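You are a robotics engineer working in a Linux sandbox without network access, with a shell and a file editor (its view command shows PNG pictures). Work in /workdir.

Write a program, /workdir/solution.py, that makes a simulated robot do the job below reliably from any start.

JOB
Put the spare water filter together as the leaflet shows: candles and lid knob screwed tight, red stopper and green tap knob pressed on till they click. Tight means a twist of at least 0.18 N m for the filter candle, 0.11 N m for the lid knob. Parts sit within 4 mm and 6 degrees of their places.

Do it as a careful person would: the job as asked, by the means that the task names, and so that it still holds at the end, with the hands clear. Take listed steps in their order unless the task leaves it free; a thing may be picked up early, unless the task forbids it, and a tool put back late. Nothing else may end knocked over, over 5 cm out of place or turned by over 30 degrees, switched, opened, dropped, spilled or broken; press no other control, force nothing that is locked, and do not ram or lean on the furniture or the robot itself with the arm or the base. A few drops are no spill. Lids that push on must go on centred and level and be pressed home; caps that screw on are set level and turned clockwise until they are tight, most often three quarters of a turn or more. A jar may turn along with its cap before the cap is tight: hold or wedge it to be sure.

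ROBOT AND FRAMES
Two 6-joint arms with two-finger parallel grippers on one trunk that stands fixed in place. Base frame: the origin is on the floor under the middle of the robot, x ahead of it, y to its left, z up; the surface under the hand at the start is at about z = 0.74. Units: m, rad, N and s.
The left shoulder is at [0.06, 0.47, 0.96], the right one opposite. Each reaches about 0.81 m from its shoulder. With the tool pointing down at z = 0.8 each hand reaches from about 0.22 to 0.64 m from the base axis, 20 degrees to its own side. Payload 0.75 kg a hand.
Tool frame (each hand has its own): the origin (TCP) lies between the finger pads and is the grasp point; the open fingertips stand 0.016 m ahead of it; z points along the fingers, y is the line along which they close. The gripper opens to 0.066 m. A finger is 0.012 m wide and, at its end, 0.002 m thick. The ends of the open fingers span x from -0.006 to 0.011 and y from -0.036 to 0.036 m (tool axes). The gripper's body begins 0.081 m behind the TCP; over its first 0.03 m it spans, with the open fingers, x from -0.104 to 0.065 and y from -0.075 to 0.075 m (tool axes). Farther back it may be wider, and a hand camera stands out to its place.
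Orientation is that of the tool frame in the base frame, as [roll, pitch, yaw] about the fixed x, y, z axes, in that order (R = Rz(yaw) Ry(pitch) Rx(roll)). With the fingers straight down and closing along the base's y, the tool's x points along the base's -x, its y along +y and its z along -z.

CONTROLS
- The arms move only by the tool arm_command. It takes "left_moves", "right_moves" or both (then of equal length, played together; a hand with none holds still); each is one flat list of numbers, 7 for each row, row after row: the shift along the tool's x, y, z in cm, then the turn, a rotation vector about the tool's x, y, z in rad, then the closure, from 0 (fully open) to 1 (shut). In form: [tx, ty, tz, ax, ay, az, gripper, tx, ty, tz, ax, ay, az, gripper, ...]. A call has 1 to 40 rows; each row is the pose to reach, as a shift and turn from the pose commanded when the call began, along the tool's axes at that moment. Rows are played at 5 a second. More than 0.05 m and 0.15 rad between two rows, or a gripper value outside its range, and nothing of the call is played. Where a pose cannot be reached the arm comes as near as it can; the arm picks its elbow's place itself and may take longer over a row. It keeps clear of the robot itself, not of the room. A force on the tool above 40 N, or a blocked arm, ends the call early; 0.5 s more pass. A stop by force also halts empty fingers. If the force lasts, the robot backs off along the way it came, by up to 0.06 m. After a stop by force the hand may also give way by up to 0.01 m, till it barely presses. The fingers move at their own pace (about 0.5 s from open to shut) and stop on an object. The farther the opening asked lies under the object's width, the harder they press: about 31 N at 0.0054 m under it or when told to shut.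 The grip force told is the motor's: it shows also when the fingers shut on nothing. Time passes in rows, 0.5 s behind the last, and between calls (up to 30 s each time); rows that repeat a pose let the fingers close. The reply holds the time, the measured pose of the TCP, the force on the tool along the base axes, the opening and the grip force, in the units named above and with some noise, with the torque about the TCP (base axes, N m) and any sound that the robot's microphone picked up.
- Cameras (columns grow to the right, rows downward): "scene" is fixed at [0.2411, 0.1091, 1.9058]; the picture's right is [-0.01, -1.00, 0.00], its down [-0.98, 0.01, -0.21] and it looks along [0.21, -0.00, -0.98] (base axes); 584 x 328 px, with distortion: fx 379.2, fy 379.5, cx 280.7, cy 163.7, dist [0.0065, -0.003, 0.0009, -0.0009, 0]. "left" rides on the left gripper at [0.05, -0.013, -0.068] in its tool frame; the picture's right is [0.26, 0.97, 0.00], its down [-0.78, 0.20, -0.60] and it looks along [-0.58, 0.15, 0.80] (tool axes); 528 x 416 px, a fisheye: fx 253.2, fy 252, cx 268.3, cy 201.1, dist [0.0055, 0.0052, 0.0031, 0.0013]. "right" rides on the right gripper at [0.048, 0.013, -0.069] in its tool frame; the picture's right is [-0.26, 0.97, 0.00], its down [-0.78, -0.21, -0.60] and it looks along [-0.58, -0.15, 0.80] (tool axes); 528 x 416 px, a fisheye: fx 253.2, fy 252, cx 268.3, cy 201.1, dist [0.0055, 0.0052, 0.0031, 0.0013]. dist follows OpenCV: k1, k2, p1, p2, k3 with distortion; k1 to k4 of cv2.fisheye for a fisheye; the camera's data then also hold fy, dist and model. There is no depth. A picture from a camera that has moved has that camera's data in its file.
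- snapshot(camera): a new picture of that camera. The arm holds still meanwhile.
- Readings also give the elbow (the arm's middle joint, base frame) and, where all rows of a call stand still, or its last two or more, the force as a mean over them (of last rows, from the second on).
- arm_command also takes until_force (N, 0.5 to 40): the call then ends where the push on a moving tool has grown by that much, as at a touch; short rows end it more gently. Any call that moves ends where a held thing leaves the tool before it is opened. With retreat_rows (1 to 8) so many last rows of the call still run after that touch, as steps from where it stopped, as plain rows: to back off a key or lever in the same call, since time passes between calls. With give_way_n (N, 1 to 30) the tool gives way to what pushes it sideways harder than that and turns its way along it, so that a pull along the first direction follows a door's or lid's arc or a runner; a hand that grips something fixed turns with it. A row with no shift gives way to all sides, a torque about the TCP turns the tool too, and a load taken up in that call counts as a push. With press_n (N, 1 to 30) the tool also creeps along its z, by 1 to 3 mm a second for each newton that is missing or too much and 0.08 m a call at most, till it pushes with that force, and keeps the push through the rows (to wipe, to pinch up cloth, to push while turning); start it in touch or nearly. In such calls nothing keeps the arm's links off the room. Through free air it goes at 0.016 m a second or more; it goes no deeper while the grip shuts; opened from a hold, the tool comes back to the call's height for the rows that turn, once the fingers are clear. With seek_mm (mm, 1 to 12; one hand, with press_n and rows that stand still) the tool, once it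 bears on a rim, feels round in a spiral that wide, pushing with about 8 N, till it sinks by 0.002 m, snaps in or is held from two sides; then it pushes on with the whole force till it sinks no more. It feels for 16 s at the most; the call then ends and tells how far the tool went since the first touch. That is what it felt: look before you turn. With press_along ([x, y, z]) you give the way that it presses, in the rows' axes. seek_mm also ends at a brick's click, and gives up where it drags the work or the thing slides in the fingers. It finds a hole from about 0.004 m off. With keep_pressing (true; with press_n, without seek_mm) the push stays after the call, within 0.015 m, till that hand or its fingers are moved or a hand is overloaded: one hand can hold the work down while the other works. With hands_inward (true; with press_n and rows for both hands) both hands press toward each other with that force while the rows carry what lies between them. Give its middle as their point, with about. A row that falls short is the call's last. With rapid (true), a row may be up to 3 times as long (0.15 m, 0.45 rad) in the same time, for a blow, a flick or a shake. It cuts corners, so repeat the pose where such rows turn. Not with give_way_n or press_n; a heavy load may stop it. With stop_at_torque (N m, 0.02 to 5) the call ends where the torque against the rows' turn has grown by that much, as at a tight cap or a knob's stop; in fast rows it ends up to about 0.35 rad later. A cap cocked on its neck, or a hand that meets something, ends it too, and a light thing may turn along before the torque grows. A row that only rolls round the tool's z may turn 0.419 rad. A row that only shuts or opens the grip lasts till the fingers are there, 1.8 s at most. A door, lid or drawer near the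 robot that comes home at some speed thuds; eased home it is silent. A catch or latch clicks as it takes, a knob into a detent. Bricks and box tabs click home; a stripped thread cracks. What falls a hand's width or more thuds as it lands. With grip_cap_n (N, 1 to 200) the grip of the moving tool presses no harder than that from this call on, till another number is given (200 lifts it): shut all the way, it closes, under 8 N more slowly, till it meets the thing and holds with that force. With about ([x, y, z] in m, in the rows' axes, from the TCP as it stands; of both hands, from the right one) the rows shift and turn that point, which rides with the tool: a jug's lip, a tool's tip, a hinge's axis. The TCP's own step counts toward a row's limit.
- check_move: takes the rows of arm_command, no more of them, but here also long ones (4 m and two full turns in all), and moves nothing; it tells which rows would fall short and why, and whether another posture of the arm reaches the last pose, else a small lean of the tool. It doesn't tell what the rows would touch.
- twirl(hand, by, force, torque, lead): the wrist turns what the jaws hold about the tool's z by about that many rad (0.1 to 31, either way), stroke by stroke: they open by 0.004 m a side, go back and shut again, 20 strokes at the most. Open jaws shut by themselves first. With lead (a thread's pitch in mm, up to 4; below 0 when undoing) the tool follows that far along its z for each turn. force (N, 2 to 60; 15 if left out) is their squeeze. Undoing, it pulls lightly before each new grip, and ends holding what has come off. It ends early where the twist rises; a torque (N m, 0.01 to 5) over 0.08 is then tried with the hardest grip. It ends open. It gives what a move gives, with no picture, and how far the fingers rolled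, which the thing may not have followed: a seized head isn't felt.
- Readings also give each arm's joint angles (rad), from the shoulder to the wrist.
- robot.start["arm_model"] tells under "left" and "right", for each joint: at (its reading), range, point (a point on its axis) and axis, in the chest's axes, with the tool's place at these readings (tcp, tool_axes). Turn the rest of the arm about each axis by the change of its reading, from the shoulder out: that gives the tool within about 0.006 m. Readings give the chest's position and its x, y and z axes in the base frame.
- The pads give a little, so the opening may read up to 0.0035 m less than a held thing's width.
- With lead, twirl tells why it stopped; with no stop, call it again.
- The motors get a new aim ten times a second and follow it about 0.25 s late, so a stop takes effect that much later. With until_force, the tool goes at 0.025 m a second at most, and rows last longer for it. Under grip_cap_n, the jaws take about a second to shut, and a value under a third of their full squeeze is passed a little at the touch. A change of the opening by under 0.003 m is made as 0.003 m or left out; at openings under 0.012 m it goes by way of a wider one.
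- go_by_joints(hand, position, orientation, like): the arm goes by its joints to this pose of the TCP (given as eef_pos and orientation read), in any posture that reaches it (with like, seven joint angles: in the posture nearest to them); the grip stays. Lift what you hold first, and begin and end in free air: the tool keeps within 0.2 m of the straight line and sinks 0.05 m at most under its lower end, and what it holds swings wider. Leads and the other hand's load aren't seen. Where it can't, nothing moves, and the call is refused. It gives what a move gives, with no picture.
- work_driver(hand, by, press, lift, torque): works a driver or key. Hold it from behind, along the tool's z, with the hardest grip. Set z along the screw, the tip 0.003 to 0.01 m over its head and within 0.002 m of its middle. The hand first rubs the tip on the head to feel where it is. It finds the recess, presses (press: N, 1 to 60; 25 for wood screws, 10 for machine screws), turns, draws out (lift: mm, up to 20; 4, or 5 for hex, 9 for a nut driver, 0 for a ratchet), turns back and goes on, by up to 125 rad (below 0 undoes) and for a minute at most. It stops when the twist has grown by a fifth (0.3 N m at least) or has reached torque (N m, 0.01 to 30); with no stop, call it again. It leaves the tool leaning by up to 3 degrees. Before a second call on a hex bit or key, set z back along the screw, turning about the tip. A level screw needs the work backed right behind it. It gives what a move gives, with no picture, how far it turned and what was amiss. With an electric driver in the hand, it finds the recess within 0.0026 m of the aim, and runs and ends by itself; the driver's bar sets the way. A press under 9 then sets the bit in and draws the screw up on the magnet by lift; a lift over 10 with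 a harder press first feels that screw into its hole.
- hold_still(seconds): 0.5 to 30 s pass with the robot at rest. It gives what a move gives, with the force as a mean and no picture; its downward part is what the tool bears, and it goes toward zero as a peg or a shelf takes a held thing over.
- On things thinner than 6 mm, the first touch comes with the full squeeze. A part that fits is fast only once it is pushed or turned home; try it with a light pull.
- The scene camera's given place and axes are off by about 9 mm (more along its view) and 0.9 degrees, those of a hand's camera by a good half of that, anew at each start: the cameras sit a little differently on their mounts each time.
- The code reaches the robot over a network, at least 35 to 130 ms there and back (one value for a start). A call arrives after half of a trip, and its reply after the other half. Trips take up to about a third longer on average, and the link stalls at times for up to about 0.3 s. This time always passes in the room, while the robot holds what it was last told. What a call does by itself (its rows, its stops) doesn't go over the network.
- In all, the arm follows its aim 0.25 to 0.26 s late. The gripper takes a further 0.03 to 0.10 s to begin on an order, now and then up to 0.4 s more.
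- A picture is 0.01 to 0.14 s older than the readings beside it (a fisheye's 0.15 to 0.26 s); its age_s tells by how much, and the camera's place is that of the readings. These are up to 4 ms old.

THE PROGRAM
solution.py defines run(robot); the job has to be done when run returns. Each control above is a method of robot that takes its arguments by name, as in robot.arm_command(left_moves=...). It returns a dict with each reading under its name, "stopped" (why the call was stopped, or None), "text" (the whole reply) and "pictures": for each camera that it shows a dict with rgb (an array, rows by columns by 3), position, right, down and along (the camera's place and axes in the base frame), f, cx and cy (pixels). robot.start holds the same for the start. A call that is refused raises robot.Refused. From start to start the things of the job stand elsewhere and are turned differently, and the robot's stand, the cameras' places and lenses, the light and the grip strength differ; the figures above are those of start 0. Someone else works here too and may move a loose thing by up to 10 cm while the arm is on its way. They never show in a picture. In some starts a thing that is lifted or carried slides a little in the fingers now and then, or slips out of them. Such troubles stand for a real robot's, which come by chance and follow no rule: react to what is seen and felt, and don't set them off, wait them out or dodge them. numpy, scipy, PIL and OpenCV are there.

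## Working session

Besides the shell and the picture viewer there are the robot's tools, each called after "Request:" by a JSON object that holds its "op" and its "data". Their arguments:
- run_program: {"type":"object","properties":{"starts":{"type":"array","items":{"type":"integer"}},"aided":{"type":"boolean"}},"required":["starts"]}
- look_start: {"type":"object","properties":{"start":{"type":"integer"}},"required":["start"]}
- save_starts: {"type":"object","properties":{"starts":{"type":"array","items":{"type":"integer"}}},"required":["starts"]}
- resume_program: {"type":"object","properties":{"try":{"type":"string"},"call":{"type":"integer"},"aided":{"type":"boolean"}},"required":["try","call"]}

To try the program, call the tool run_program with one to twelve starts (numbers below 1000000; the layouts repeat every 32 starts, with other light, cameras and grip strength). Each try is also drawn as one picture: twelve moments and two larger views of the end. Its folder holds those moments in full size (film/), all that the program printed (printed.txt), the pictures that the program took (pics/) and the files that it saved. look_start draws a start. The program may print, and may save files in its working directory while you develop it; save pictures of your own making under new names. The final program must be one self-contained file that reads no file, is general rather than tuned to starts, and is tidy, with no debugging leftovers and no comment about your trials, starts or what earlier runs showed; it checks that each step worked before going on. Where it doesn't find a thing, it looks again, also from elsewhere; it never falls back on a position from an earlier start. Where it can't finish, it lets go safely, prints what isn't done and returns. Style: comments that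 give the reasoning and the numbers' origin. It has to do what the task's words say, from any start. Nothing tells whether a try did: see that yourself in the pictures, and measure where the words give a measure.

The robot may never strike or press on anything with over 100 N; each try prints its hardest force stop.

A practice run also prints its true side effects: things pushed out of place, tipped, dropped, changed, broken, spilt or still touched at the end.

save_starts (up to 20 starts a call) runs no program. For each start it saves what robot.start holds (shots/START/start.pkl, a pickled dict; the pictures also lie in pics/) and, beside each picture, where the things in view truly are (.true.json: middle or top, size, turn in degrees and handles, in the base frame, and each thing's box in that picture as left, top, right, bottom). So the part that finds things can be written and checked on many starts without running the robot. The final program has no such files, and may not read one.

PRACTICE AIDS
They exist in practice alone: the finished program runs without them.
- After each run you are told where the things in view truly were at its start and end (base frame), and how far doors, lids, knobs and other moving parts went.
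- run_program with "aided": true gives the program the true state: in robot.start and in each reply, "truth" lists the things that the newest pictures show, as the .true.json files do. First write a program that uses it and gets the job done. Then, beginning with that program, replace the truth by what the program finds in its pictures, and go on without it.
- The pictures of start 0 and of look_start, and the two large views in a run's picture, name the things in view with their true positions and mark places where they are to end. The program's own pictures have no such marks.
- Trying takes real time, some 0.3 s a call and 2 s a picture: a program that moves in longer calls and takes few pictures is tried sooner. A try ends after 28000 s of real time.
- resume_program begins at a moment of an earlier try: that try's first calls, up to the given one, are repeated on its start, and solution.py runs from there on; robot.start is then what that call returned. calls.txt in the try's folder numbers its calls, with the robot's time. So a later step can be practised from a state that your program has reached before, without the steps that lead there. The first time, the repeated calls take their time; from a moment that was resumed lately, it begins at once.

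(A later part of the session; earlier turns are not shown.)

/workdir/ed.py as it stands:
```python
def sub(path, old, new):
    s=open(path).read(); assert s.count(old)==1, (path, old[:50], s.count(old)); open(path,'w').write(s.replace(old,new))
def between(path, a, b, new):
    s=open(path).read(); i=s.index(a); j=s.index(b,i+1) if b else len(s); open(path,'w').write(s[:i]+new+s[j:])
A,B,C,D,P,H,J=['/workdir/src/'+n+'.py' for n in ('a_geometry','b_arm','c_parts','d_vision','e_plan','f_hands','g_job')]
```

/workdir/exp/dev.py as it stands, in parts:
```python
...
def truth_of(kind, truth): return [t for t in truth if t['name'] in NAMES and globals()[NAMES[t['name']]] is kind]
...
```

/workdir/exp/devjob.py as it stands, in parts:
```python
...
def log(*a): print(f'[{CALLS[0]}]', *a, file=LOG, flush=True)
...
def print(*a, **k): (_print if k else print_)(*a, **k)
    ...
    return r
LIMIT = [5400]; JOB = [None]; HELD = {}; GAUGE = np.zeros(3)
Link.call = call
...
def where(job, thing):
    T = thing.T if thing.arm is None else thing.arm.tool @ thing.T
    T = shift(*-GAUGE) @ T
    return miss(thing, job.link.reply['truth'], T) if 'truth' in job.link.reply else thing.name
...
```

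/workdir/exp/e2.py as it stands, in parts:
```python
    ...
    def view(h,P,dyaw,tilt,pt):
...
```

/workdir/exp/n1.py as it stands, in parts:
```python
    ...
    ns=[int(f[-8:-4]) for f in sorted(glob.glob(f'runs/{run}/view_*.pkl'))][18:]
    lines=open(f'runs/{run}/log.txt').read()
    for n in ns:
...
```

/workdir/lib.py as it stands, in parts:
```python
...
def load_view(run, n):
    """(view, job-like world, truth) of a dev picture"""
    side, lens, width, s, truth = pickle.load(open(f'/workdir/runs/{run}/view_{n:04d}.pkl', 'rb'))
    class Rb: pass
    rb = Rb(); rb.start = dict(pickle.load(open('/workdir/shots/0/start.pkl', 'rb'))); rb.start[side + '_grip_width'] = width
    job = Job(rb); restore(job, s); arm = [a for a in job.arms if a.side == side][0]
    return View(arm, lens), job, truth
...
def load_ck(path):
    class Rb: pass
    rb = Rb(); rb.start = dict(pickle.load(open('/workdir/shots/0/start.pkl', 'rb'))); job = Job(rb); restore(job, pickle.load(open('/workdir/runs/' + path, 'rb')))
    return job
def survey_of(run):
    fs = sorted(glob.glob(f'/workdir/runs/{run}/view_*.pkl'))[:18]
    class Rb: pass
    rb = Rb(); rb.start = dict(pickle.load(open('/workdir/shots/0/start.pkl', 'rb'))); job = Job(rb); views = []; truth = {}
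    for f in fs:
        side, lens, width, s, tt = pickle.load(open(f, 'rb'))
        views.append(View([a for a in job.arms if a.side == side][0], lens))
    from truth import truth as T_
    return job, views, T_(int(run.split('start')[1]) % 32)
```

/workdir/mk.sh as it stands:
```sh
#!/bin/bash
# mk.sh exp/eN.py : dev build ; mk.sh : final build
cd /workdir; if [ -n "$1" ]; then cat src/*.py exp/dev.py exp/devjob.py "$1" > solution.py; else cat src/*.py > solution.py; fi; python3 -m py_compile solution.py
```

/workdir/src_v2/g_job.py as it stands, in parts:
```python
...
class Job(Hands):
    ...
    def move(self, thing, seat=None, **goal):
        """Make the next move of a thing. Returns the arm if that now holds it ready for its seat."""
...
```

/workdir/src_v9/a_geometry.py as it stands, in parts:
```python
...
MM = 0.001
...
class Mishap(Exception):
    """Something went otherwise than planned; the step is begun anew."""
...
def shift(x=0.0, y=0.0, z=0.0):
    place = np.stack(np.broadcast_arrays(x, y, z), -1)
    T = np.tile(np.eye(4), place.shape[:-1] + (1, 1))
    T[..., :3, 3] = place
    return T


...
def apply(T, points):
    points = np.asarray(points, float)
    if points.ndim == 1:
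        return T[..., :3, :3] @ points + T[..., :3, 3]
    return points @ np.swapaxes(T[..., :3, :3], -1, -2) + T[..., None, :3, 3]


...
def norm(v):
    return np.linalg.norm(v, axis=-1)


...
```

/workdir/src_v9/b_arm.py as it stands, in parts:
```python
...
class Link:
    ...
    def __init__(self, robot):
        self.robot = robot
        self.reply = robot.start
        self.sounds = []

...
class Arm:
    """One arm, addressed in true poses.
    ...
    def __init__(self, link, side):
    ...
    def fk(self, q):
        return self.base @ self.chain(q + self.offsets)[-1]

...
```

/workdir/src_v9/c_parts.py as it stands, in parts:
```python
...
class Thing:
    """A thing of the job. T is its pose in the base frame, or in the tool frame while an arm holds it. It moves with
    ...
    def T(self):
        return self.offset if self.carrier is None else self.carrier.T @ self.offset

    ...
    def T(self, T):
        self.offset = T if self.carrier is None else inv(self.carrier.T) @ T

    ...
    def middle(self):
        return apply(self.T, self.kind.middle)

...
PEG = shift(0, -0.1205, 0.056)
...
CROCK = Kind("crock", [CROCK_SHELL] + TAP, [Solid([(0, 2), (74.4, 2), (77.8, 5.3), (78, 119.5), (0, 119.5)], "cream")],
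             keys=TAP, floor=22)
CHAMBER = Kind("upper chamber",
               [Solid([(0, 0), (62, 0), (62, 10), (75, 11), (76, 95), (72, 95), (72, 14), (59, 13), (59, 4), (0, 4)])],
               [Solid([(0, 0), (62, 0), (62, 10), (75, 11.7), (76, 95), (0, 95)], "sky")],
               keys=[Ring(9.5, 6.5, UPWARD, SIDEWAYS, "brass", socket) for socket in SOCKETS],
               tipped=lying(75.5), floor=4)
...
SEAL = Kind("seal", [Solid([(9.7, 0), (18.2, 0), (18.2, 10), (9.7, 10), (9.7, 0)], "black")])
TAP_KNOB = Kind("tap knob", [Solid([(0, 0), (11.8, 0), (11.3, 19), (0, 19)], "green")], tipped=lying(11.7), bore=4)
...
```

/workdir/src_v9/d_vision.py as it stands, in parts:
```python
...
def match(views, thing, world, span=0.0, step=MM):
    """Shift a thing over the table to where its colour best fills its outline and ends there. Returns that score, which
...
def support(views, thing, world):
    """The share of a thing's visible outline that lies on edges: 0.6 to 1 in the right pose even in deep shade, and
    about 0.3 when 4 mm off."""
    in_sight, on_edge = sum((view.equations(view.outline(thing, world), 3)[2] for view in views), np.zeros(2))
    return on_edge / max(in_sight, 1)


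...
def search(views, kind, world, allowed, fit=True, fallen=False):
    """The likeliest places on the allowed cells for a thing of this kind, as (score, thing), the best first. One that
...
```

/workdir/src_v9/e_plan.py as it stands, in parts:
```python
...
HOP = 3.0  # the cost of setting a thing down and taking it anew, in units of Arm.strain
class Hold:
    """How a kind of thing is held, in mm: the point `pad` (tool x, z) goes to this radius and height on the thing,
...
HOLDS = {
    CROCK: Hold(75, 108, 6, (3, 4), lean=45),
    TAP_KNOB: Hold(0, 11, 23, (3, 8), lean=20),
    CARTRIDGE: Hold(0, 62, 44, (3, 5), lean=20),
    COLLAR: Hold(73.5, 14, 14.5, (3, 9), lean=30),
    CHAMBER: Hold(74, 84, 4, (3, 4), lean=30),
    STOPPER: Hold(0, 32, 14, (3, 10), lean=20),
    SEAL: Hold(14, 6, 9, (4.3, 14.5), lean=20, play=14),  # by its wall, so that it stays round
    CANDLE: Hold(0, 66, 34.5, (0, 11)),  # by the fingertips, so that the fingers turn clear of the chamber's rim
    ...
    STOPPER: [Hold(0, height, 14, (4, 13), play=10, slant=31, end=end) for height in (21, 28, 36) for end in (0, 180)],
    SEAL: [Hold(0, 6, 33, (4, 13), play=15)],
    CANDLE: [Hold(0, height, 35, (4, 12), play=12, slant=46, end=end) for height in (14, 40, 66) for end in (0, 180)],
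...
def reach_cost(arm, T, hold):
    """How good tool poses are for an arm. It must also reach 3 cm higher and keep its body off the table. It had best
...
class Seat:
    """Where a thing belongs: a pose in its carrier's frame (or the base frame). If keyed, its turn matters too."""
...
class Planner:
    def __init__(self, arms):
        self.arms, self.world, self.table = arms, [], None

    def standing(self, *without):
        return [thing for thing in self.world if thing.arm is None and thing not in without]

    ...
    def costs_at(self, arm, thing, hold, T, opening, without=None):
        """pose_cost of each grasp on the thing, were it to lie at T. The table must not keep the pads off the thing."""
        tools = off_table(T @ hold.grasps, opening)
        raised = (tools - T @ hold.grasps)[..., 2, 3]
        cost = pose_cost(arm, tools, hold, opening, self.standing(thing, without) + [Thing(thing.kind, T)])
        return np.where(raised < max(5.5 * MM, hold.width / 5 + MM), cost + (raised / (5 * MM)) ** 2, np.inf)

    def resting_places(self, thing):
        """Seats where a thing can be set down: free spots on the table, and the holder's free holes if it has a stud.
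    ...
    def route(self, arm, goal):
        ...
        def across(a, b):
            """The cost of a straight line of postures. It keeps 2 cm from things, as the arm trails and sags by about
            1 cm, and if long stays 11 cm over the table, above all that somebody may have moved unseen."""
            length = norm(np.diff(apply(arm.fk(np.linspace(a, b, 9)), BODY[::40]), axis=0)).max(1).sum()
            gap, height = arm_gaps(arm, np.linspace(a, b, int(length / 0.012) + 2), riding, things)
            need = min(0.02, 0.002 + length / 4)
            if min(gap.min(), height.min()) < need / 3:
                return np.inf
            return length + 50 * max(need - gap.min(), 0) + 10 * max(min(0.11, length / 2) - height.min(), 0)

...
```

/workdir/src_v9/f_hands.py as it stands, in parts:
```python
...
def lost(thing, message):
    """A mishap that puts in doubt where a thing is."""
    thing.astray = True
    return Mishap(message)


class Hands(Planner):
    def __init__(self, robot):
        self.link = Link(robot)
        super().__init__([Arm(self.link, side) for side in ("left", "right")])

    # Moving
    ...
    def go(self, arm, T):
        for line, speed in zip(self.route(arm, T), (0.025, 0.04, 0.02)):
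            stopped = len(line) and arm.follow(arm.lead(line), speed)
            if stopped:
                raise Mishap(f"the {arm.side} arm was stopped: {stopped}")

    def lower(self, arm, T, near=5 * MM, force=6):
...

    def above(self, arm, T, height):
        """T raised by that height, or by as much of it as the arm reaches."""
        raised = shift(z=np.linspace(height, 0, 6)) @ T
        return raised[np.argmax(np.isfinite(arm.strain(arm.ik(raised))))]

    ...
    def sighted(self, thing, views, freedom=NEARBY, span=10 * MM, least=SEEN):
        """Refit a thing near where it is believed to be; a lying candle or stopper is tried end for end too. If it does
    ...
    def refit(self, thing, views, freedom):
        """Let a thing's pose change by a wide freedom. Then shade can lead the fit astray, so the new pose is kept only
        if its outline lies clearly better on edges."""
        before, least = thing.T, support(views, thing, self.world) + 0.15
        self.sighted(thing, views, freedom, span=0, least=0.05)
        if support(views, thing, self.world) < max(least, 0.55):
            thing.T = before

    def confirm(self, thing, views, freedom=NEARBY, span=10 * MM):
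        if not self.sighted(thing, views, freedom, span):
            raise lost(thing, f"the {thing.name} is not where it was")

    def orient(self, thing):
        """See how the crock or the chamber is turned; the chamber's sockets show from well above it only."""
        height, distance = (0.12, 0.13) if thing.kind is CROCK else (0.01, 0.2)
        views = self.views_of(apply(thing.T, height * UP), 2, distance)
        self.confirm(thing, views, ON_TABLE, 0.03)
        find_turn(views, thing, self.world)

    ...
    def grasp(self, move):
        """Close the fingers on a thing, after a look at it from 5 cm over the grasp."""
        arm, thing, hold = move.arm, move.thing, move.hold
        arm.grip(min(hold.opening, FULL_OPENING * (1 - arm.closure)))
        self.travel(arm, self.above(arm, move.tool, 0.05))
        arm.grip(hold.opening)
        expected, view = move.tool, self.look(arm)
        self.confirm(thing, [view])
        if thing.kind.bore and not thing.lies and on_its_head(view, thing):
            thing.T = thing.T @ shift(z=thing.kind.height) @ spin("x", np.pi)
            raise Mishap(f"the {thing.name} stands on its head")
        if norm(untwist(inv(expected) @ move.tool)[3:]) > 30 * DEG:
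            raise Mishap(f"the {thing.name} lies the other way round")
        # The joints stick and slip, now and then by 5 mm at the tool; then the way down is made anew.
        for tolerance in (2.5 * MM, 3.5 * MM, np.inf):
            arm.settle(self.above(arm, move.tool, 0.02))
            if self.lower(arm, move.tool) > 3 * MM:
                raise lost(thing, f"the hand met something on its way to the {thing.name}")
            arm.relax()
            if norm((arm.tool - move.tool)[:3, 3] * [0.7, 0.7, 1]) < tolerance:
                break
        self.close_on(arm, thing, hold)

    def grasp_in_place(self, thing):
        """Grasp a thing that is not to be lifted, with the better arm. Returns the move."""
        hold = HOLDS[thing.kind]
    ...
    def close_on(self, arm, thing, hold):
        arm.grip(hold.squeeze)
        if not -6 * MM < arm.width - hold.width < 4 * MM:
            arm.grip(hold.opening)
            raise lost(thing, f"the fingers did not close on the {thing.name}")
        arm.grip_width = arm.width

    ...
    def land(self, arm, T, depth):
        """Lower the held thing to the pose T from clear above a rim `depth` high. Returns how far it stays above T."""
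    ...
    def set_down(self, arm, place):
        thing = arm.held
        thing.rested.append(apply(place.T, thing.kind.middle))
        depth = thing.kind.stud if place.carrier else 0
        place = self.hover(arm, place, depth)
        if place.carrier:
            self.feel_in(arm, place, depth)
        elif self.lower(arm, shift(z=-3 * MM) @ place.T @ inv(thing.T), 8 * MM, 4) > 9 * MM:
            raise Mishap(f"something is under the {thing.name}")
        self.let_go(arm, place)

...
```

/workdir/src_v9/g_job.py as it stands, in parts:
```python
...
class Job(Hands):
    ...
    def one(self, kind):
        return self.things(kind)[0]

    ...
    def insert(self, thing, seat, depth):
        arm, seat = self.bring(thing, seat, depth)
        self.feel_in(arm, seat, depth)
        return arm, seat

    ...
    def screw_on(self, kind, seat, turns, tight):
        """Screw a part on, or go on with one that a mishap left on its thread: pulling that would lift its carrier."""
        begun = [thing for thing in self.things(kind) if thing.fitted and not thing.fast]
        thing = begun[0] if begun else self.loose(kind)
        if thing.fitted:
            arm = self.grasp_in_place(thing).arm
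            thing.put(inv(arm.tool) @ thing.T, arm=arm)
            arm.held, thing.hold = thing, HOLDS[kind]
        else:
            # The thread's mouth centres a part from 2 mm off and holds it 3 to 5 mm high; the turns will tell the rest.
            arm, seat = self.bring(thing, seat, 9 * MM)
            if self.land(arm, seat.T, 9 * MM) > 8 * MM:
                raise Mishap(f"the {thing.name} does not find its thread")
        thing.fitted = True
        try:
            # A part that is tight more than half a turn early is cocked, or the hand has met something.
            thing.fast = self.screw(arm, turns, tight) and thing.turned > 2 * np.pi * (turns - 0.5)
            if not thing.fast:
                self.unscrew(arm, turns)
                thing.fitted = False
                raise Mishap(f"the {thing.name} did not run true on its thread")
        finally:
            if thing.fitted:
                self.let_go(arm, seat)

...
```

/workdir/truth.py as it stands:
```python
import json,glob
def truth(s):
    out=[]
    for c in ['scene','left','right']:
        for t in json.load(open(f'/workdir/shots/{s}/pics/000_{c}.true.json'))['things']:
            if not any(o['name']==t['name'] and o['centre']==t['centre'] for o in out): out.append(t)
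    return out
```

```bash
cd /workdir && cat > /tmp/e.py <<'E'
from ed import *
sub(P, '''    SEAL: Hold(14, 6, 9, (4.3, 14.5), lean=20, play=14),''', '''    SEAL: Hold(14, 7, 9, (4.3, 14.5), lean=20, play=14),''')
sub(P, '''    SEAL: [Hold(0, 6, 33, (4, 13), play=15)],''', '''    SEAL: [Hold(0, 6, 28, (4, 13), play=20)],  # the grip squashes its 36 mm to 28''')
sub(P, '''        self.arms, self.world, self.table = arms, [], None
''', '''        self.arms, self.world, self.table = arms, [], None
        self.failed = []  # tool poses in which a grasp has gone wrong
''')
sub(P, '''        """pose_cost of each grasp on the thing, were it to lie at T. The table must not keep the pads off the thing."""''',
'''        """pose_cost of each grasp on the thing, were it to lie at T. The table must not keep the pads off the thing.
        Whatever has spoilt one grasp is likely to spoil those that put the camera within 4 cm of the same place."""''')
sub(P, '''        return np.where(raised < max(5.5 * MM''', '''        for tool in self.failed:
            cost += HOP * (norm(((tools - tool) @ arm.mount)[..., :3, 3]) < 0.04)
        return np.where(raised < max(5.5 * MM''')
sub(P, '''if long stays 11 cm over the table''', '''if long stays 13 cm over the table''')
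sub(P, '''min(0.11, length / 2)''', '''min(0.13, length / 2)''')
sub(J, '''            if self.land(arm, seat.T, 9 * MM) > 8 * MM:
                raise Mishap(f"the {thing.name} does not find its thread")
''', '''            self.land(arm, seat.T, 9 * MM)
''')
sub(H, '''                raise Mishap(f"the {arm.side} arm was stopped: {stopped}")
''', '''                raise self.bumped(arm, f"the {arm.side} arm was stopped: {stopped}")
''')
sub(H, '''    def above(self, arm, T, height):''', '''    def neighbours(self, arm):
        """The big parts that a shove of 10 cm could have brought against the gripper, which is 12 cm to its end."""
        return [thing for thing in self.standing() if thing.kind.big and thing.kind in HOLDS and thing.carrier is None
                and norm((thing.middle - arm.tool[:3, 3])[:2]) < thing.kind.radius + 0.22]

    def bumped(self, arm, message):
        """A mishap by touch, which puts the places of the hand's neighbours in doubt."""
        for thing in self.neighbours(arm):
            thing.astray = True
        return Mishap(message)

    def above(self, arm, T, height):''')
sub(H, '''    def orient(self, thing):''', '''    def check_neighbours(self, view, thing):
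        """See that the thing's big neighbours are in their places, if they are well in sight. They then score 0.3 or
        more, and 0.2 or less once moved. One that has raised a false alarm is not asked again."""
        for other in self.neighbours(view.arm):
            twin = Thing(other.kind, other.T)
            score = match([view], twin, self.standing(other), 10 * MM, 3.5 * MM)
            if other is not thing.root and other not in self.doubted and twin.in_sight > 50 and score < 0.25:
                self.doubted.append(other)
                raise lost(other, f"the {other.name} is not where it was")

    def orient(self, thing):''')
sub(H, '''        super().__init__([Arm(self.link, side) for side in ("left", "right")])
''', '''        self.doubted = []
        super().__init__([Arm(self.link, side) for side in ("left", "right")])
''')
sub(H, '''One that has raised a false alarm is not asked again."""''', '''So that a false alarm cannot repeat itself, each may raise one only."""''')
sub(H, '''        self.confirm(thing, [view])
        if thing.kind.bore''', '''        self.confirm(thing, [view])
        self.check_neighbours(view, thing)
        if thing.kind.bore''')
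sub(H, '''        # The joints stick and slip, now and then by 5 mm at the tool; then the way down is made anew.
''', '''        self.failed.append(move.tool)  # till it has worked
        # The joints stick and slip, now and then by 5 mm at the tool; then the way down is made anew.
''')
sub(H, '''                raise lost(thing, f"the hand met something on its way to the {thing.name}")
''', '''                thing.astray = True
                raise self.bumped(arm, f"the hand met something on its way to the {thing.name}")
''')
sub(H, '''        self.close_on(arm, thing, hold)

    def grasp_in_place''', '''        self.close_on(arm, thing, hold)
        self.failed.pop()

    def grasp_in_place''')
sub(H, '''8 * MM, 4) > 9 * MM:
            raise Mishap(f"something is under the {thing.name}")''', '''8 * MM, 4) > 9 * MM:
            raise self.bumped(arm, f"something is under the {thing.name}")''')
E
PYTHONPATH=/workdir python3 /tmp/e.py
cat > exp/n2.py <<'E'
# slides: single start against several
from lib import *
import sys
rows=[]
for run in sys.argv[1:]:
    ns=[int(f[-8:-4]) for f in sorted(glob.glob(f'runs/{run}/view_*.pkl'))][18:]
    lines=open(f'runs/{run}/log.txt').read()
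    G=np.array(eval(re.sub(r'(?<=[\d.])\s+(?=[-\d])',',',re.search(r'GAUGE (\[.*\])',lines).group(1))))
    for n in ns:
        if not re.search(rf'\[{n}\]   saw held', lines) or re.search(rf'\[{n-3}\]  grasp', lines): continue
        v,job,tt=load_view(run,n); arm=v.arm; t=arm.held
        if not t: continue
        tool=arm.fk(v.q); ts=truth_of(t.kind,tt or [])
        if not ts: continue
        def err(): 
            m=apply(tool@t.T,t.kind.middle); return min((m-G-e['centre'] for e in ts),key=norm)/MM
        down=0.7*MM+3.5*MM*abs(tool[2,:3]); fr=np.r_[down,0.01,0.15 if t.pivots else 0.015,0.02]
        e0=err(); job.refit(t,[v],fr); e1=err(); s1=support([v],t,job.world); first=t.T
        for slid in (8*MM,16*MM):
            b=t.T; least=support([v],t,job.world)+0.15
            t.T=shift(*-slid*tool[2,:3])@first
            job.sighted(t,[v],fr,span=0,least=0.05)
            if support([v],t,job.world)<max(least,0.55): t.T=b
        e2=err()
        if abs(e0[2])>5.5 or abs(e1[2])>5.5 or norm(e2-e1)>0.1: print(run,n,t.name,e0.round(1),e1.round(1),e2.round(1),'%.2f %.2f'%(s1,support([v],t,job.world)),flush=True)
        rows.append(1)
print(len(rows))
E
export PYTHONPATH=/workdir:$PYTHONPATH; (timeout 560 python3 exp/n2.py $(ls runs | grep -E "^(037|029)") > /tmp/a.txt 2>&1 &  timeout 560 python3 exp/n2.py $(ls runs | grep -E "^(033|031)") > /tmp/b.txt 2>&1; wait); cat /tmp/a.txt /tmp/b.txt | cut -c1-150
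```

```text
029_start100 877 candle [-0.5 -0.7  0. ] [-0.5 -0.7  0. ] [-0.5 -0.1 -0.4] 0.80 0.96
037_start154 398 collar [-0.1  2.8  7.3] [-1.3  2.4  0.1] [-1.3  2.4  0.1] 0.76 0.76
037_start155 618 stopper [-0.1 -0.5 -8.5] [-0.1 -0.5 -8.5] [-0.1 -0.5 -8.5] 0.94 0.94
037_start155 2443 candle [-0.5 -1.6 -7.4] [-1.3 -0.3 -3.3] [-1.3 -0.3 -3.3] 0.91 0.91
037_start159 260 cartridge [ 1.   1.7 20.8] [ 1.   1.7 20.8] [1.2 1.6 4.5] 0.57 0.75
037_start159 508 cartridge [ 2.   1.3 16.9] [ 1.7  1.6 12.9] [1.3 1.5 2.2] 0.76 1.00
037_start159 518 cartridge [-0.2  0.6 12.3] [0.4 0.8 1.3] [0.4 0.8 1.3] 0.88 0.88
037_start160 711 stopper [ 0.3 -0.3  1.6] [ 0.3 -0.3  1.6] [-0.5  0.5 -3.4] 0.75 0.96
037_start162 579 stopper [-0.2  0.3 -1.6] [-0.2  0.3 -1.6] [-1.5  0.5 -3.5] 0.66 0.93
358
031_start107 437 upper chamber [-0.2  2.3 10.3] [-0.5  1.8  1.4] [-0.5  1.8  1.4] 1.00 1.00
031_start109 853 upper chamber [-0.4  1.1 -9.4] [-0.4  1.1 -9.4] [-0.4  1.1 -9.4] 0.60 0.60
031_start109 870 upper chamber [-0.5  0.6 -9.3] [-0.5  0.6 -9.3] [-0.5  0.6 -9.3] 0.58 0.58
031_start109 876 upper chamber [-0.   1.3 -9.4] [-0.   1.3 -9.4] [-0.   1.3 -9.4] 0.53 0.53
031_start109 1169 stopper [-0.4  1.6 -7.9] [-2.   2.  -6.3] [-2.   2.  -6.3] 0.95 0.95
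031_start109 1174 stopper [ 0.3  3.5 -6.2] [ 0.3  3.5 -6.2] [ 0.3  3.5 -6.2] 0.76 0.76
031_start109 1187 stopper [-0.6  3.  -6. ] [-0.6  3.  -6. ] [-0.6  3.  -6. ] 0.90 0.90
031_start109 1190 stopper [ 0.1  3.4 -6.3] [ 0.1  3.4 -6.3] [ 0.1  3.4 -6.3] 0.86 0.86
031_start109 1209 stopper [ 0.1  3.8 -6.4] [ 0.1  3.8 -6.4] [ 0.1  3.8 -6.4] 0.95 0.95
031_start109 1214 stopper [ 0.6  3.2 -6.2] [ 0.6  3.2 -6.2] [ 0.6  3.2 -6.2] 0.81 0.81
031_start109 1326 stopper [-3.4  1.3 -2.6] [-3.4  1.3 -2.6] [ -3.    2.1 -18.6] 0.27 0.61
031_start110 574 stopper [ 0.   0.7 -0.7] [ 0.   0.7 -0.7] [-1.3  1.  -2.7] 0.74 0.90
031_start116 363 cartridge [-0.8  1.7  9.4] [-1.8  2.3  3.1] [-1.8  2.3  3.1] 0.98 0.98
031_start116 1317 cartridge [-0.1 -0.9 21.9] [ 0.4 -0.9 20. ] [ 0.4 -0.9 20. ] 0.77 0.77
031_start116 1331 cartridge [ 1.1 -0.2  9.7] [ 1.1 -0.5  3.7] [ 1.1 -0.5  3.7] 1.00 1.00
031_start119 1118 tap knob [2.1 0.6 0.1] [2.1 0.6 0.1] [1.2 0.8 0.9] 0.70 0.87
031_start120 419 collar [-1.5  1.2  6.8] [-1.1  1.2  2.7] [-1.1  1.2  2.7] 0.95 0.95
031_start123 624 stopper [-0.1  1.3 -2.5] [-0.1  1.3 -2.5] [ 1.3  0.2 -9.6] 0.83 1.00
033_start146 404 upper chamber [-0.8  0.2  0.8] [-0.8  0.2  0.8] [-1.2 -0.1 -0.8] 0.80 0.96
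033_start148 358 collar [1.2 0.9 8.4] [0.2 1.2 1.3] [-0.2  1.6 -0.6] 0.62 0.82
033_start148 892 candle [-1.4 -0.1  6.1] [-0.9 -0.1  0.1] [-0.9 -0.1  0.1] 0.99 0.99
033_start150 711 stopper [ 1.8 -1.3 -0.1] [ 1.8 -1.3 -0.1] [ 1.7  0.5 -6.5] 0.77 0.96
033_start151 540 stopper [ 0.3  0.1 -0.9] [ 0.3  0.1 -0.9] [ 1.6 -1.1 -8. ] 0.65 0.82
466
```

```bash
cd /workdir; sed -n 120,175p exp/devjob.py; cat exp/lint.py
```

```text
_let_go = Job.let_go
def let_go(self, arm, seat):
    t = arm.held; _let_go(self, arm, seat); log(' let_go', where(self, t), rel(self, t, seat.carrier) if seat.carrier else '')
Job.let_go = let_go
traced('press', lambda s, r, arm, most: f'F {arm.load:.0f}')
traced('drag_leg', lambda s, r, *a: f'{r[0].arm.side} {r[1]}')
traced('misfit', lambda s, e, t, seat: f'{t.name} {(e[:3, 3] / MM).round(1)} tilt {angle_between(e[:3, 2], UP) / DEG:.1f} yaw {np.arctan2(e[1, 0], e[0, 0]) / DEG:.1f} | {rel(s, t, seat.carrier)}')
traced('find_again', lambda s, r, t: where(s, t))
traced('screw', lambda s, r, arm, *a: f'{r} turned {arm.held.turned:.1f} twist {arm.twist:.3f}')
traced('haul', lambda s, r, arm, t, m: where(s, t))
traced('off_centre', lambda s, r, t: f'{t.name} {(r[:2] / MM).round(1)} {r[5] / DEG:.1f} | {rel(s, t, s.one(CROCK))}')
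_turning = Job.turning
def turning(self, arm, centre, angles, *a, **k):
    part = arm.tool @ arm.held.T
    log(f'    turn q5 {arm.q[5]:.2f} twist {arm.twist:.3f} F {np.round(arm.reading("wrist_force")).astype(int)} off {((part[:3, 3] - centre) / MM).round(1)} w {arm.width / MM:.1f} | {rel(self, arm.held, SEAT[0].carrier)}')
    return _turning(self, arm, centre, angles, *a, **k)
Job.turning = turning
def begin(robot):
    """A job, resumed from the checkpoint of /workdir/exp/resume.txt (lines: run/ck) whose time fits, else fresh."""
    job = JOB[0] = Job(robot); job.stage = 0
    if robot.start['time'] > 1:
        S = [(p, pickle.load(open('/workdir/runs/' + p, 'rb'))) for p in open('/workdir/exp/resume.txt').read().split()]
        p = min(S, key=lambda e: sum(abs(d['aim'] - a.q).sum() for d, a in zip(e[1]['arms'], job.arms)))[0]
        resume(job, p); log('resumed', p); job.stage = int(p.split('ck_')[1][:-4]) + 1
    return job
def whole(robot, last=99):
    job = begin(robot)
    try:
        for k, (name, step) in list(enumerate(job.steps()))[job.stage:last + 1]:
            log('STEP', name); job.persist(step); log(stack(job)); checkpoint(job, k)
        log('DONE')
    except Exception:
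        log('FAILED', traceback.format_exc())
        try: job.give_up(); log('GAVE UP')
        except Exception: log('GIVE UP FAILED', traceback.format_exc())
    return job
import ast,builtins,collections,re
src=open('/workdir/solution.py').read(); t=ast.parse(src)
defs=set(); uses=collections.Counter(); attrs=collections.Counter(); stores=set()
for n in ast.walk(t):
    if isinstance(n,(ast.FunctionDef,ast.ClassDef)): defs.add(n.name)
    elif isinstance(n,ast.Name):
        if isinstance(n.ctx,ast.Load): uses[n.id]+=1
        else: defs.add(n.id)
    elif isinstance(n,ast.arg): defs.add(n.arg)
    elif isinstance(n,ast.alias): defs.add(n.asname or n.name)
    elif isinstance(n,ast.ExceptHandler) and n.name: defs.add(n.name)
    elif isinstance(n,ast.Attribute):
        if isinstance(n.ctx,ast.Load): attrs[n.attr]+=1
        else: stores.add(n.attr)
print('undefined',[u for u in uses if u not in defs and not hasattr(builtins,u)])
print('unused',[d for d in defs if not uses[d] and not attrs[d]], [a for a in stores if not attrs[a]])
for f in ast.walk(t):
    if isinstance(f,ast.FunctionDef):
        ld={n.id for n in ast.walk(f) if isinstance(n,ast.Name) and isinstance(n.ctx,ast.Load)}
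        st={n.id for n in ast.walk(f) if isinstance(n,ast.Name) and isinstance(n.ctx,ast.Store)}|{a.arg for a in f.args.args}
        if st-ld-{'_','self'}: print(f.name,st-ld-{'_','self'})
print(len(src.split('\n')),'lines')
```

```bash
cd /workdir && echo 'def run(robot): whole(robot, 2)' > exp/part.py && sed -i 's/^LIMIT = \[5400\]/LIMIT = [9000]/' exp/devjob.py && ./mk.sh && python3 exp/lint.py && awk 'length>120' solution.py && ./mk.sh exp/part.py
```

```text
undefined []
unused ['_'] []
outline {'gap'}
2415 lines
```

Request:
{"op": "run_program", "data": {"starts": [153,163], "aided": true}}

```text
start 153: the program ran to its end; ended at 342 s after 221 calls; force stops 0; side effects: none; picture: runs/038_start153/film.png
truly, at the start (base frame, m): filter crock middle [0.51, 0.017, 0.8], turned 90.0 degrees; mineral cartridge middle [0.388, 0.452, 0.778], turned 77.0 degrees; filter collar middle [0.499, 0.206, 0.75], turned -96.0 degrees; upper chamber middle [0.491, -0.164, 0.787], turned 0.0 degrees; filter lid middle [0.29, 0.241, 0.762], turned -95.0 degrees; candle seal middle [0.454, -0.353, 0.745], turned -164.0 degrees; candle seal middle [0.592, -0.428, 0.745], turned -143.0 degrees; tap knob middle [0.357, -0.205, 0.75], turned 126.0 degrees; blanking stopper middle [0.545, -0.317, 0.749], turned -80.0 degrees; lid knob middle [0.519, 0.448, 0.751], turned -140.0 degrees; filter candle middle [0.628, -0.238, 0.757], turned -44.0 degrees; filter candle middle [0.285, 0.02, 0.757], turned -39.0 degrees; candle holder middle [0.32, -0.335, 0.748], turned -90.0 degrees
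truly, at the end (base frame, m): filter crock middle [0.317, -0.067, 0.8], turned 87.0 degrees; mineral cartridge middle [0.388, 0.452, 0.778], turned 77.0 degrees; filter collar middle [0.499, 0.206, 0.75], turned -96.0 degrees; upper chamber middle [0.491, -0.164, 0.787], turned 0.0 degrees; filter lid middle [0.29, 0.241, 0.762], turned -95.0 degrees; candle seal middle [0.454, -0.353, 0.745], turned -164.0 degrees; candle seal middle [0.592, -0.428, 0.745], turned -143.0 degrees; tap knob middle [0.357, -0.205, 0.75], turned 126.0 degrees; blanking stopper middle [0.545, -0.317, 0.749], turned -80.0 degrees; lid knob middle [0.398, -0.255, 0.751], turned -114.0 degrees; filter candle middle [0.628, -0.238, 0.757], turned -44.0 degrees; filter candle middle [0.425, -0.471, 0.757], turned -174.0 degrees; candle holder middle [0.32, -0.335, 0.748], turned -90.0 degrees

start 163: the program ran to its end; ended at 633 s after 467 calls; force stops 0; side effects: none; picture: runs/038_start163/film.png
truly, at the start (base frame, m): filter crock middle [0.433, -0.043, 0.8], turned 86.0 degrees; mineral cartridge middle [0.353, 0.294, 0.778], turned 121.0 degrees; filter collar middle [0.498, 0.186, 0.75], turned -95.0 degrees; upper chamber middle [0.49, -0.25, 0.787], turned -90.0 degrees; filter lid middle [0.305, 0.137, 0.762], turned -92.0 degrees; candle seal middle [0.422, -0.502, 0.745], turned -89.0 degrees; candle seal middle [0.619, -0.276, 0.745], turned -97.0 degrees; tap knob middle [0.37, -0.178, 0.75], turned -56.0 degrees; lid knob middle [0.559, 0.394, 0.751], turned -118.0 degrees; filter candle middle [0.315, -0.209, 0.757], turned 11.0 degrees; filter candle middle [0.472, -0.397, 0.757], turned 135.0 degrees; candle holder middle [0.32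, -0.385, 0.748], turned -90.0 degrees
truly, at the end (base frame, m): filter crock middle [0.326, -0.056, 0.8], turned 104.0 degrees; mineral cartridge middle [0.353, 0.294, 0.778], turned 121.0 degrees; filter collar middle [0.498, 0.186, 0.75], turned -95.0 degrees; upper chamber middle [0.278, -0.619, 0.787], turned -98.0 degrees; filter lid middle [0.305, 0.137, 0.762], turned -92.0 degrees; candle seal middle [0.619, -0.276, 0.745], turned -97.0 degrees; tap knob middle [0.417, -0.034, 0.806], turned -17.0 degrees; blanking stopper middle [0.566, -0.343, 0.749], turned 1.0 degrees; lid knob middle [0.235, -0.261, 0.751], turned -145.0 degrees; filter candle middle [0.565, -0.443, 0.757], turned -130.0 degrees; water filter leaflet middle [0.75, 0.062, 0.873], turned -103.0 degrees; candle holder middle [0.32, -0.385, 0.748], turned -90.0 degrees
```

```bash
cd /workdir && for s in 153 163; do grep -E "STEP|MISHAP|FAILED|MOVED|DONE|GAVE UP|find_again|next_move|drag_leg|Trouble|Error" runs/038_start$s/log.txt | cut -c1-200; done; awk -F'[][]' '$2>=190' runs/038_start153/log.txt | cut -c1-200
```

```text
[0] STEP find the parts
[64] STEP place the crock
[64]  next_move candle right lean 2 cost 4.0 from [0.291 0.017] -> None [ 0.424 -0.435  0.758]
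[106]  next_move lid knob left lean 0 cost 8.4 from [0.529 0.443] -> None [0.3  0.04 0.74]
[139]  next_move lid knob right lean 0 cost 3.6 from [0.301 0.039] -> None [ 0.4  -0.26  0.74]
[182]  drag_leg right [-0.1909 -0.0762  0.    ]
[217] STEP press the tap knob on
[217] FAILED Traceback (most recent call last):
    log('STEP', name); job.persist(step); log(stack(job)); checkpoint(job, k)
    self.carry_out(self.next_move(thing, seat), seat)
  File "solution.py", line 1375, in next_move
    raise Trouble(f"no way was found to take the {thing.name} where it has to go")
<run_path>.Trouble: no way was found to take the tap knob where it has to go
[221] GAVE UP
[0] STEP find the parts
[64] STEP place the crock
[64]  next_move candle right lean 2 cost 3.6 from [ 0.318 -0.208] -> None [ 0.539 -0.411  0.758]
[98]  next_move lid knob left lean 5 cost 8.4 from [0.558 0.398] -> None [0.24 0.02 0.74]
[132]  next_move lid knob right lean 5 cost 3.9 from [0.241 0.02 ] -> None [ 0.24 -0.26  0.74]
[171]  drag_leg right [-0.1092 -0.0247  0.    ]
[204] STEP press the tap knob on
[204]  next_move upper chamber right lean 0 cost 0.6 from [ 0.493 -0.248] -> None [ 0.52 -0.06  0.74]
[206]    MOVED filter crock [ 0.323 -0.073  0.8  ] [ 0.406 -0.058  0.8  ] hands [0.65 0.18]
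[230]    MOVED filter crock [ 0.406 -0.057  0.8  ] [ 0.363 -0.044  0.8  ] hands [0.63 0.21]
[238] MISHAP something is under the upper chamber; trying again
[270]  find_again crock -0.5 0.8 -0.9 yaw 0.4
[284] MISHAP something is under the upper chamber; trying again
[302]  drag_leg right [-0.0399 -0.0165  0.    ]
[336]  drag_leg right [ 0.0152 -0.0026  0.    ]
[371]  drag_leg left [-0.0109  0.0106  0.    ]
[409]  next_move tap knob right lean 10 cost 0.6 from [ 0.373 -0.177] -> crock [ 0.42  -0.033  0.796]
[467] DONE
[193]  lower -1.2 F 1
[195]  close crock w 6.5 relax moved [0.3 0.3 0.1] close moved [ 0.2 -0.   0. ] F 1
[195]  grasp crock width 6.5 tool miss [-0.2 -1.6 -1.1]
[209]  haul crock -0.6 5.3 -0.0 yaw 2.8
[217]   saw crock 0.5 3.0 -0.5 yaw 3.7 score 0.87 n 165 moved 2.6/0.9
[217] STACK [291. -66.] 87.0 t0 
[217] CHECKPOINT 1 t=331 real=328 in calls=302 cpu=28 mem=380
[217] STEP press the tap knob on
[217] FAILED Traceback (most recent call last):
    return self.make_room(thing, seat.T, [hold])
[221] GAVE UP
```

```bash
cd /workdir && cat exp/p1.py; cat pall.sh; cat > /tmp/t.py <<'E'
from lib import *
job=load_ck('038_start153/ck_1.pkl')
for t in job.world: print(t.name,t.middle.round(3),t.fitted)
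knob=job.one(TAP_KNOB); seat=Seat(job.one(CROCK),PEG); hold=HOLDS[TAP_KNOB]
print(seat.T[:3,3])
for arm in job.arms:
    print(arm.side, 'reach', reach_cost(arm, seat.T@hold.grasps[hold.seating], hold).min(), job.costs_at(arm,knob,hold,seat.T,hold.release)[hold.seating].min())
    for o in job.standing(knob):
        c=job.costs_at(arm,knob,hold,seat.T,hold.release,o)[hold.seating].min(); c2=job.costs_at(arm,knob,hold,seat.T,hold.opening,o).min()
        if np.isfinite(c) or np.isfinite(c2): print('  without',o.name,c,c2)
ch=job.one(CHAMBER)
for arm in job.arms: print(job.costs_at(arm,ch,HOLDS[CHAMBER],ch.T,HOLDS[CHAMBER].opening).min())
print(len(job.resting_places(ch)),[p.T[:2,3].round(2) for p in job.resting_places(ch)])
E
python3 -c "import sys; sys.path.insert(0,'/workdir'); exec(open('/tmp/t.py').read())"
```

```text
exec(open('lib.py').read()); import time,sys,os,traceback
from truth import truth
def fake(s):
    class Rb: pass
    rb=Rb(); rb.start=pickle.load(open(f'shots/{s}/start.pkl','rb')); link=Link(rb)
    class FA(Arm):
        q=property(lambda self:self._q if hasattr(self,'_q') else PARK); width=property(lambda self:getattr(self,'_w',0.066))
    P=Planner([FA(link,'left'),FA(link,'right')]); tt=truth(s)
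    for t in tt:
        if t['name'] not in NAMES: continue
        th=from_truth(t)
        if th.kind in (CANDLE,STOPPER):
            r=th.kind.rests[0]; th.T=shift(*t['centre'][:2],TABLE)@spin('z',t['yaw']*DEG+np.pi/2)@shift(*-apply(r,th.kind.middle)[:2])@r
        P.world.append(th)
    hx=P.things(HOLDER)[0].T[0,3]; edge=min([0.19,0.24,0.29],key=lambda e:abs(hx-0.13-e))
    if s in (9,23): edge={9:0.19,23:0.24}[s]
    hy=P.things(HOLDER)[0].T[1,3] if s!=23 else -0.385; P.table=np.maximum(np.minimum(CELLS[...,0]-edge,0.65-abs(CELLS[...,1]-hy-0.337)),0)
    return P
def go(P,arm,T,log):
    for o in P.arms:
        if o is not arm: o._q=PARK
    up,ac,dn=P.route(arm,T); arm._q=arm.ik(T)
    if len(ac)>1: log.append('via')
def carry_out(P,thing0,log,seat=None,**k):
    for n in range(7):
        m=P.next_move(thing0,seat,**k); thing=m.thing
        arm,tool,target,hold=m.arm,m.tool,m.target,m.hold; arm._w=hold.opening; thing.hold=hold
        go(P,arm,shift(z=0.05)@tool if np.isfinite(arm.strain(arm.ik(shift(z=0.05)@tool))) else shift(z=0.03)@tool,log); arm._q=arm.ik(tool); arm._w=hold.width
        thing.put(inv(tool)@thing.T,arm=arm); arm.held=thing
        t2=P.seating_turn(arm,target); T=t2.T@inv(thing.T); go(P,arm,shift(z=0.025)@T,log); arm._q=arm.ik(T)
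        thing.put(t2.T,target.carrier); arm.held=None; arm._w=hold.release; thing.fitted=target is seat; thing.rested.append(thing.middle)
        log.append(f"{thing.name[:5] if n==0 or thing is not thing0 else ''}{'*' if hold is not HOLDS[thing.kind] else ''}{arm.side[0].upper()}{lean_of(tool)/DEG:.0f}>{lean_of(T)/DEG:.0f}"+('' if target is seat else 'H' if target.carrier else '(%.2f,%.2f)'%tuple(thing.middle[:2]))+(f'c{m.cost:.0f}' if m.cost>15 else ''))
        if target is seat or seat is None: return
    raise Trouble('loop')
def whole(s):
    global P
    P=fake(s); log=[]; t0=time.time(); one=lambda k:P.things(k)[0]
    try:
        crock=one(CROCK); site=P.choose_site(crock); log.append('site(%.2f,%.2f|%.2f,%.2f)'%(*site[:2],*[norm((site-a.shoulder)[:2]) for a in P.arms])); room=P.swept(crock,site)
        for n in range(14):
            w=P.in_the_way(crock,site)
            if not w: break
            carry_out(P,w[0][0],log,takers=w[0][1],keep_clear=w[0][2])
        for n in range(4):
            if norm((crock.T[:3,3]-site)[:2])<0.005: break
            m,leg=P.drag_leg(crock,site); arm,tool=m.arm,m.tool; crock.T=shift(*leg)@crock.T; log.append(f'drag{arm.side[0]}{lean_of(tool)/DEG:.0f}:{norm(leg):.2f}')
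        ch=one(CHAMBER)
        for t,seat in [(one(TAP_KNOB),Seat(crock,PEG)),*[(t,Seat(crock,shift(z=.022))) for t in P.things(CARTRIDGE)],(one(COLLAR),Seat(crock,shift(z=.112))),(ch,Seat(crock,shift(z=.1217),True)),
            (one(STOPPER),Seat(ch,STOPPER_HOLE@shift(z=.0038))),*[(t,Seat(ch,k@shift(z=.003))) for t,k in zip(P.things(SEAL),SOCKETS)],*[(t,Seat(ch,k@shift(z=.004))) for t,k in zip(P.things(CANDLE),SOCKETS)],
            (one(LID),Seat(ch,shift(z=.087))),*[(t,Seat(one(LID),shift(z=.034))) for t in P.things(LID_KNOB)]]:
            carry_out(P,t,log,seat)
    except Exception as e: log.append(f'!!! {type(e).__name__} {e} '+traceback.format_exc().split('\n')[-4][-60:])
    print(s,f'{time.time()-t0:.0f}s',' '.join(log),flush=True)
for s in map(int,sys.argv[1:]): whole(s)
#!/bin/bash
cd /workdir; export OMP_NUM_THREADS=1 OPENBLAS_NUM_THREADS=1; (python3 exp/p1.py $(seq 0 2 31) > v/o1.txt &  python3 exp/p1.py $(seq 1 2 31) > v/o2.txt; wait); sort -n v/o1.txt v/o2.txt | sed 's/([0-9.,-]*)/T/g; s/site([^)]*)//; s/0>0//g' > v/o.txt
collar [0.506 0.201 0.75 ] False
lid [0.297 0.238 0.762] False
upper chamber [ 0.495 -0.17   0.787] False
crock [ 0.276 -0.087  0.799] True
leaflet [0.762 0.214 0.872] False
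candle [ 0.426 -0.477  0.757] False
candle [ 0.632 -0.246  0.757] False
cartridge [0.398 0.449 0.778] False
tap knob [ 0.361 -0.209  0.749] False
stopper [ 0.547 -0.324  0.749] False
seal [ 0.594 -0.435  0.745] False
seal [ 0.457 -0.359  0.745] False
lid knob [ 0.401 -0.26   0.751] False
holder [ 0.322 -0.34   0.748] False
[ 0.2057 -0.1493  0.7952]
left reach 0.44457033946077035 inf
right reach 1.5202703157072355e-06 inf
  without crock 0.33096300854153105 0.1229727354523939
inf
1.068218544861947e-05
171 [array([ 0.28, -0.56]), array([ 0.28, -0.54]), array([ 0.28, -0.52]), array([0.28, 0.42]), array([0.28, 0.44]), array([0.28, 0.46]), array([0.28, 0.48]), array([0.28, 0.5 ]), array([0.28, 0.52]), array([0.28, 0.54]), array([0.28, 0.56]), array([ 0.3 , -0.56]), array([ 0.3 , -0.54]), array([ 0.3 , -0.52]), array([0.3 , 0.52]), array([0.3 , 0.54]), array([0.3 , 0.56]), array([ 0.32, -0.56]), array([ 0.32, -0.54]), array([ 0.32, -0.52]), array([0.32, 0.54]), array([0.32, 0.56]), array([0.34, 0.56]), array([0.36, 0.56]), array([0.38, 0.08]), array([0.38, 0.56]), array([0.4 , 0.56]), array([0.42, 0.56]), array([0.44, 0.04]), array([0.44, 0.56]), array([ 0.46, -0.16]), array([ 0.46, -0.14]), array([ 0.46, -0.12]), array([ 0.46, -0.1 ]), array([ 0.46, -0.08]), array([ 0.46, -0.06]), array([ 0.46, -0.04]), array([ 0.46, -0.02]), array([0.46, 0.  ]), array([0.46, 0.02]), array([0.46, 0.56]), array([ 0.48, -0.18]), array([ 0.48, -0.16]), array([ 0.48, -0.14]), array([ 0.48, -0.12]), array([ 0.48, -0.1 ]), array([ 0.48, -0.08]), array([ 0.48, -0.06]), array([ 0.48, -0.04]), array([ 0.48, -0.02]), array([0.48, 0.  ]), array([0.48, 0.02]), array([0.48, 0.54]), array([0.48, 0.56]), array([ 0.5 , -0.22]), array([ 0.5, -0.2]), array([ 0.5 , -0.18]), array([ 0.5 , -0.16]), array([ 0.5 ,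 -0.14]), array([ 0.5 , -0.12]), array([ 0.5, -0.1]), array([ 0.5 , -0.08]), array([ 0.5 , -0.06]), array([ 0.5 , -0.04]), array([ 0.5 , -0.02]), array([0.5, 0. ]), array([0.5 , 0.02]), array([0.5 , 0.38]), array([0.5 , 0.52]), array([0.5 , 0.54]), array([0.5 , 0.56]), array([ 0.52, -0.56]), array([ 0.52, -0.2 ]), array([ 0.52, -0.18]), array([ 0.52, -0.16]), array([ 0.52, -0.14]), array([ 0.52, -0.12]), array([ 0.52, -0.1 ]), array([ 0.52, -0.08]), array([ 0.52, -0.06]), array([ 0.52, -0.04]), array([ 0.52, -0.02]), array([0.52, 0.  ]), array([0.52, 0.02]), array([0.52, 0.38]), array([0.52, 0.4 ]), array([0.52, 0.42]), array([0.52, 0.44]), array([0.52, 0.46]), array([0.52, 0.48]), array([0.52, 0.5 ]), array([0.52, 0.52]), array([0.52, 0.54]), array([0.52, 0.56]), array([ 0.54, -0.58]), array([ 0.54, -0.56]), array([ 0.54, -0.54]), array([ 0.54, -0.18]), array([ 0.54, -0.16]), array([ 0.54, -0.14]), array([ 0.54, -0.12]), array([ 0.54, -0.1 ]), array([ 0.54, -0.08]), array([ 0.54, -0.06]), array([ 0.54, -0.04]), array([ 0.54, -0.02]), array([0.54, 0.  ]), array([0.54, 0.02]), array([0.54, 0.38]), array([0.54, 0.4 ]), array([0.54, 0.42]), array([0.54, 0.44]), array([0.54, 0.46]), array([0.54, 0.48]), array([0.54, 0.5 ]), array([0.54, 0.52]), array([0.54, 0.54]), array([0.54, 0.56]), array([ 0.56, -0.58]), array([ 0.56, -0.56]), array([ 0.56, -0.54]), array([ 0.56, -0.16]), array([ 0.56, -0.14]), array([ 0.56, -0.12]), array([ 0.56, -0.1 ]), array([ 0.56, -0.08]), array([ 0.56, -0.06]), array([ 0.56, -0.04]), array([ 0.56, -0.02]), array([0.56, 0.  ]), array([0.56, 0.02]), array([0.56, 0.38]), array([0.56, 0.4 ]), array([0.56, 0.42]), array([0.56, 0.44]), array([0.56, 0.46]), array([0.56, 0.48]), array([0.56, 0.5 ]), array([0.56, 0.52]), array([0.56, 0.54]), array([0.56, 0.56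]), array([ 0.58, -0.58]), array([ 0.58, -0.56]), array([ 0.58, -0.54]), array([ 0.58, -0.14]), array([ 0.58, -0.12]), array([ 0.58, -0.1 ]), array([ 0.58, -0.08]), array([ 0.58, -0.06]), array([ 0.58, -0.04]), array([ 0.58, -0.02]), array([0.58, 0.  ]), array([0.58, 0.02]), array([0.58, 0.04]), array([0.58, 0.46]), array([0.58, 0.48]), array([0.58, 0.5 ]), array([0.58, 0.52]), array([0.58, 0.54]), array([0.58, 0.56]), array([ 0.6 , -0.58]), array([ 0.6 , -0.56]), array([ 0.6 , -0.54]), array([ 0.6 , -0.12]), array([ 0.6, -0.1]), array([ 0.6 , -0.08]), array([ 0.6 , -0.06]), array([0.6, 0.5]), array([0.6 , 0.52]), array([0.6 , 0.54]), array([0.6 , 0.56])]
```

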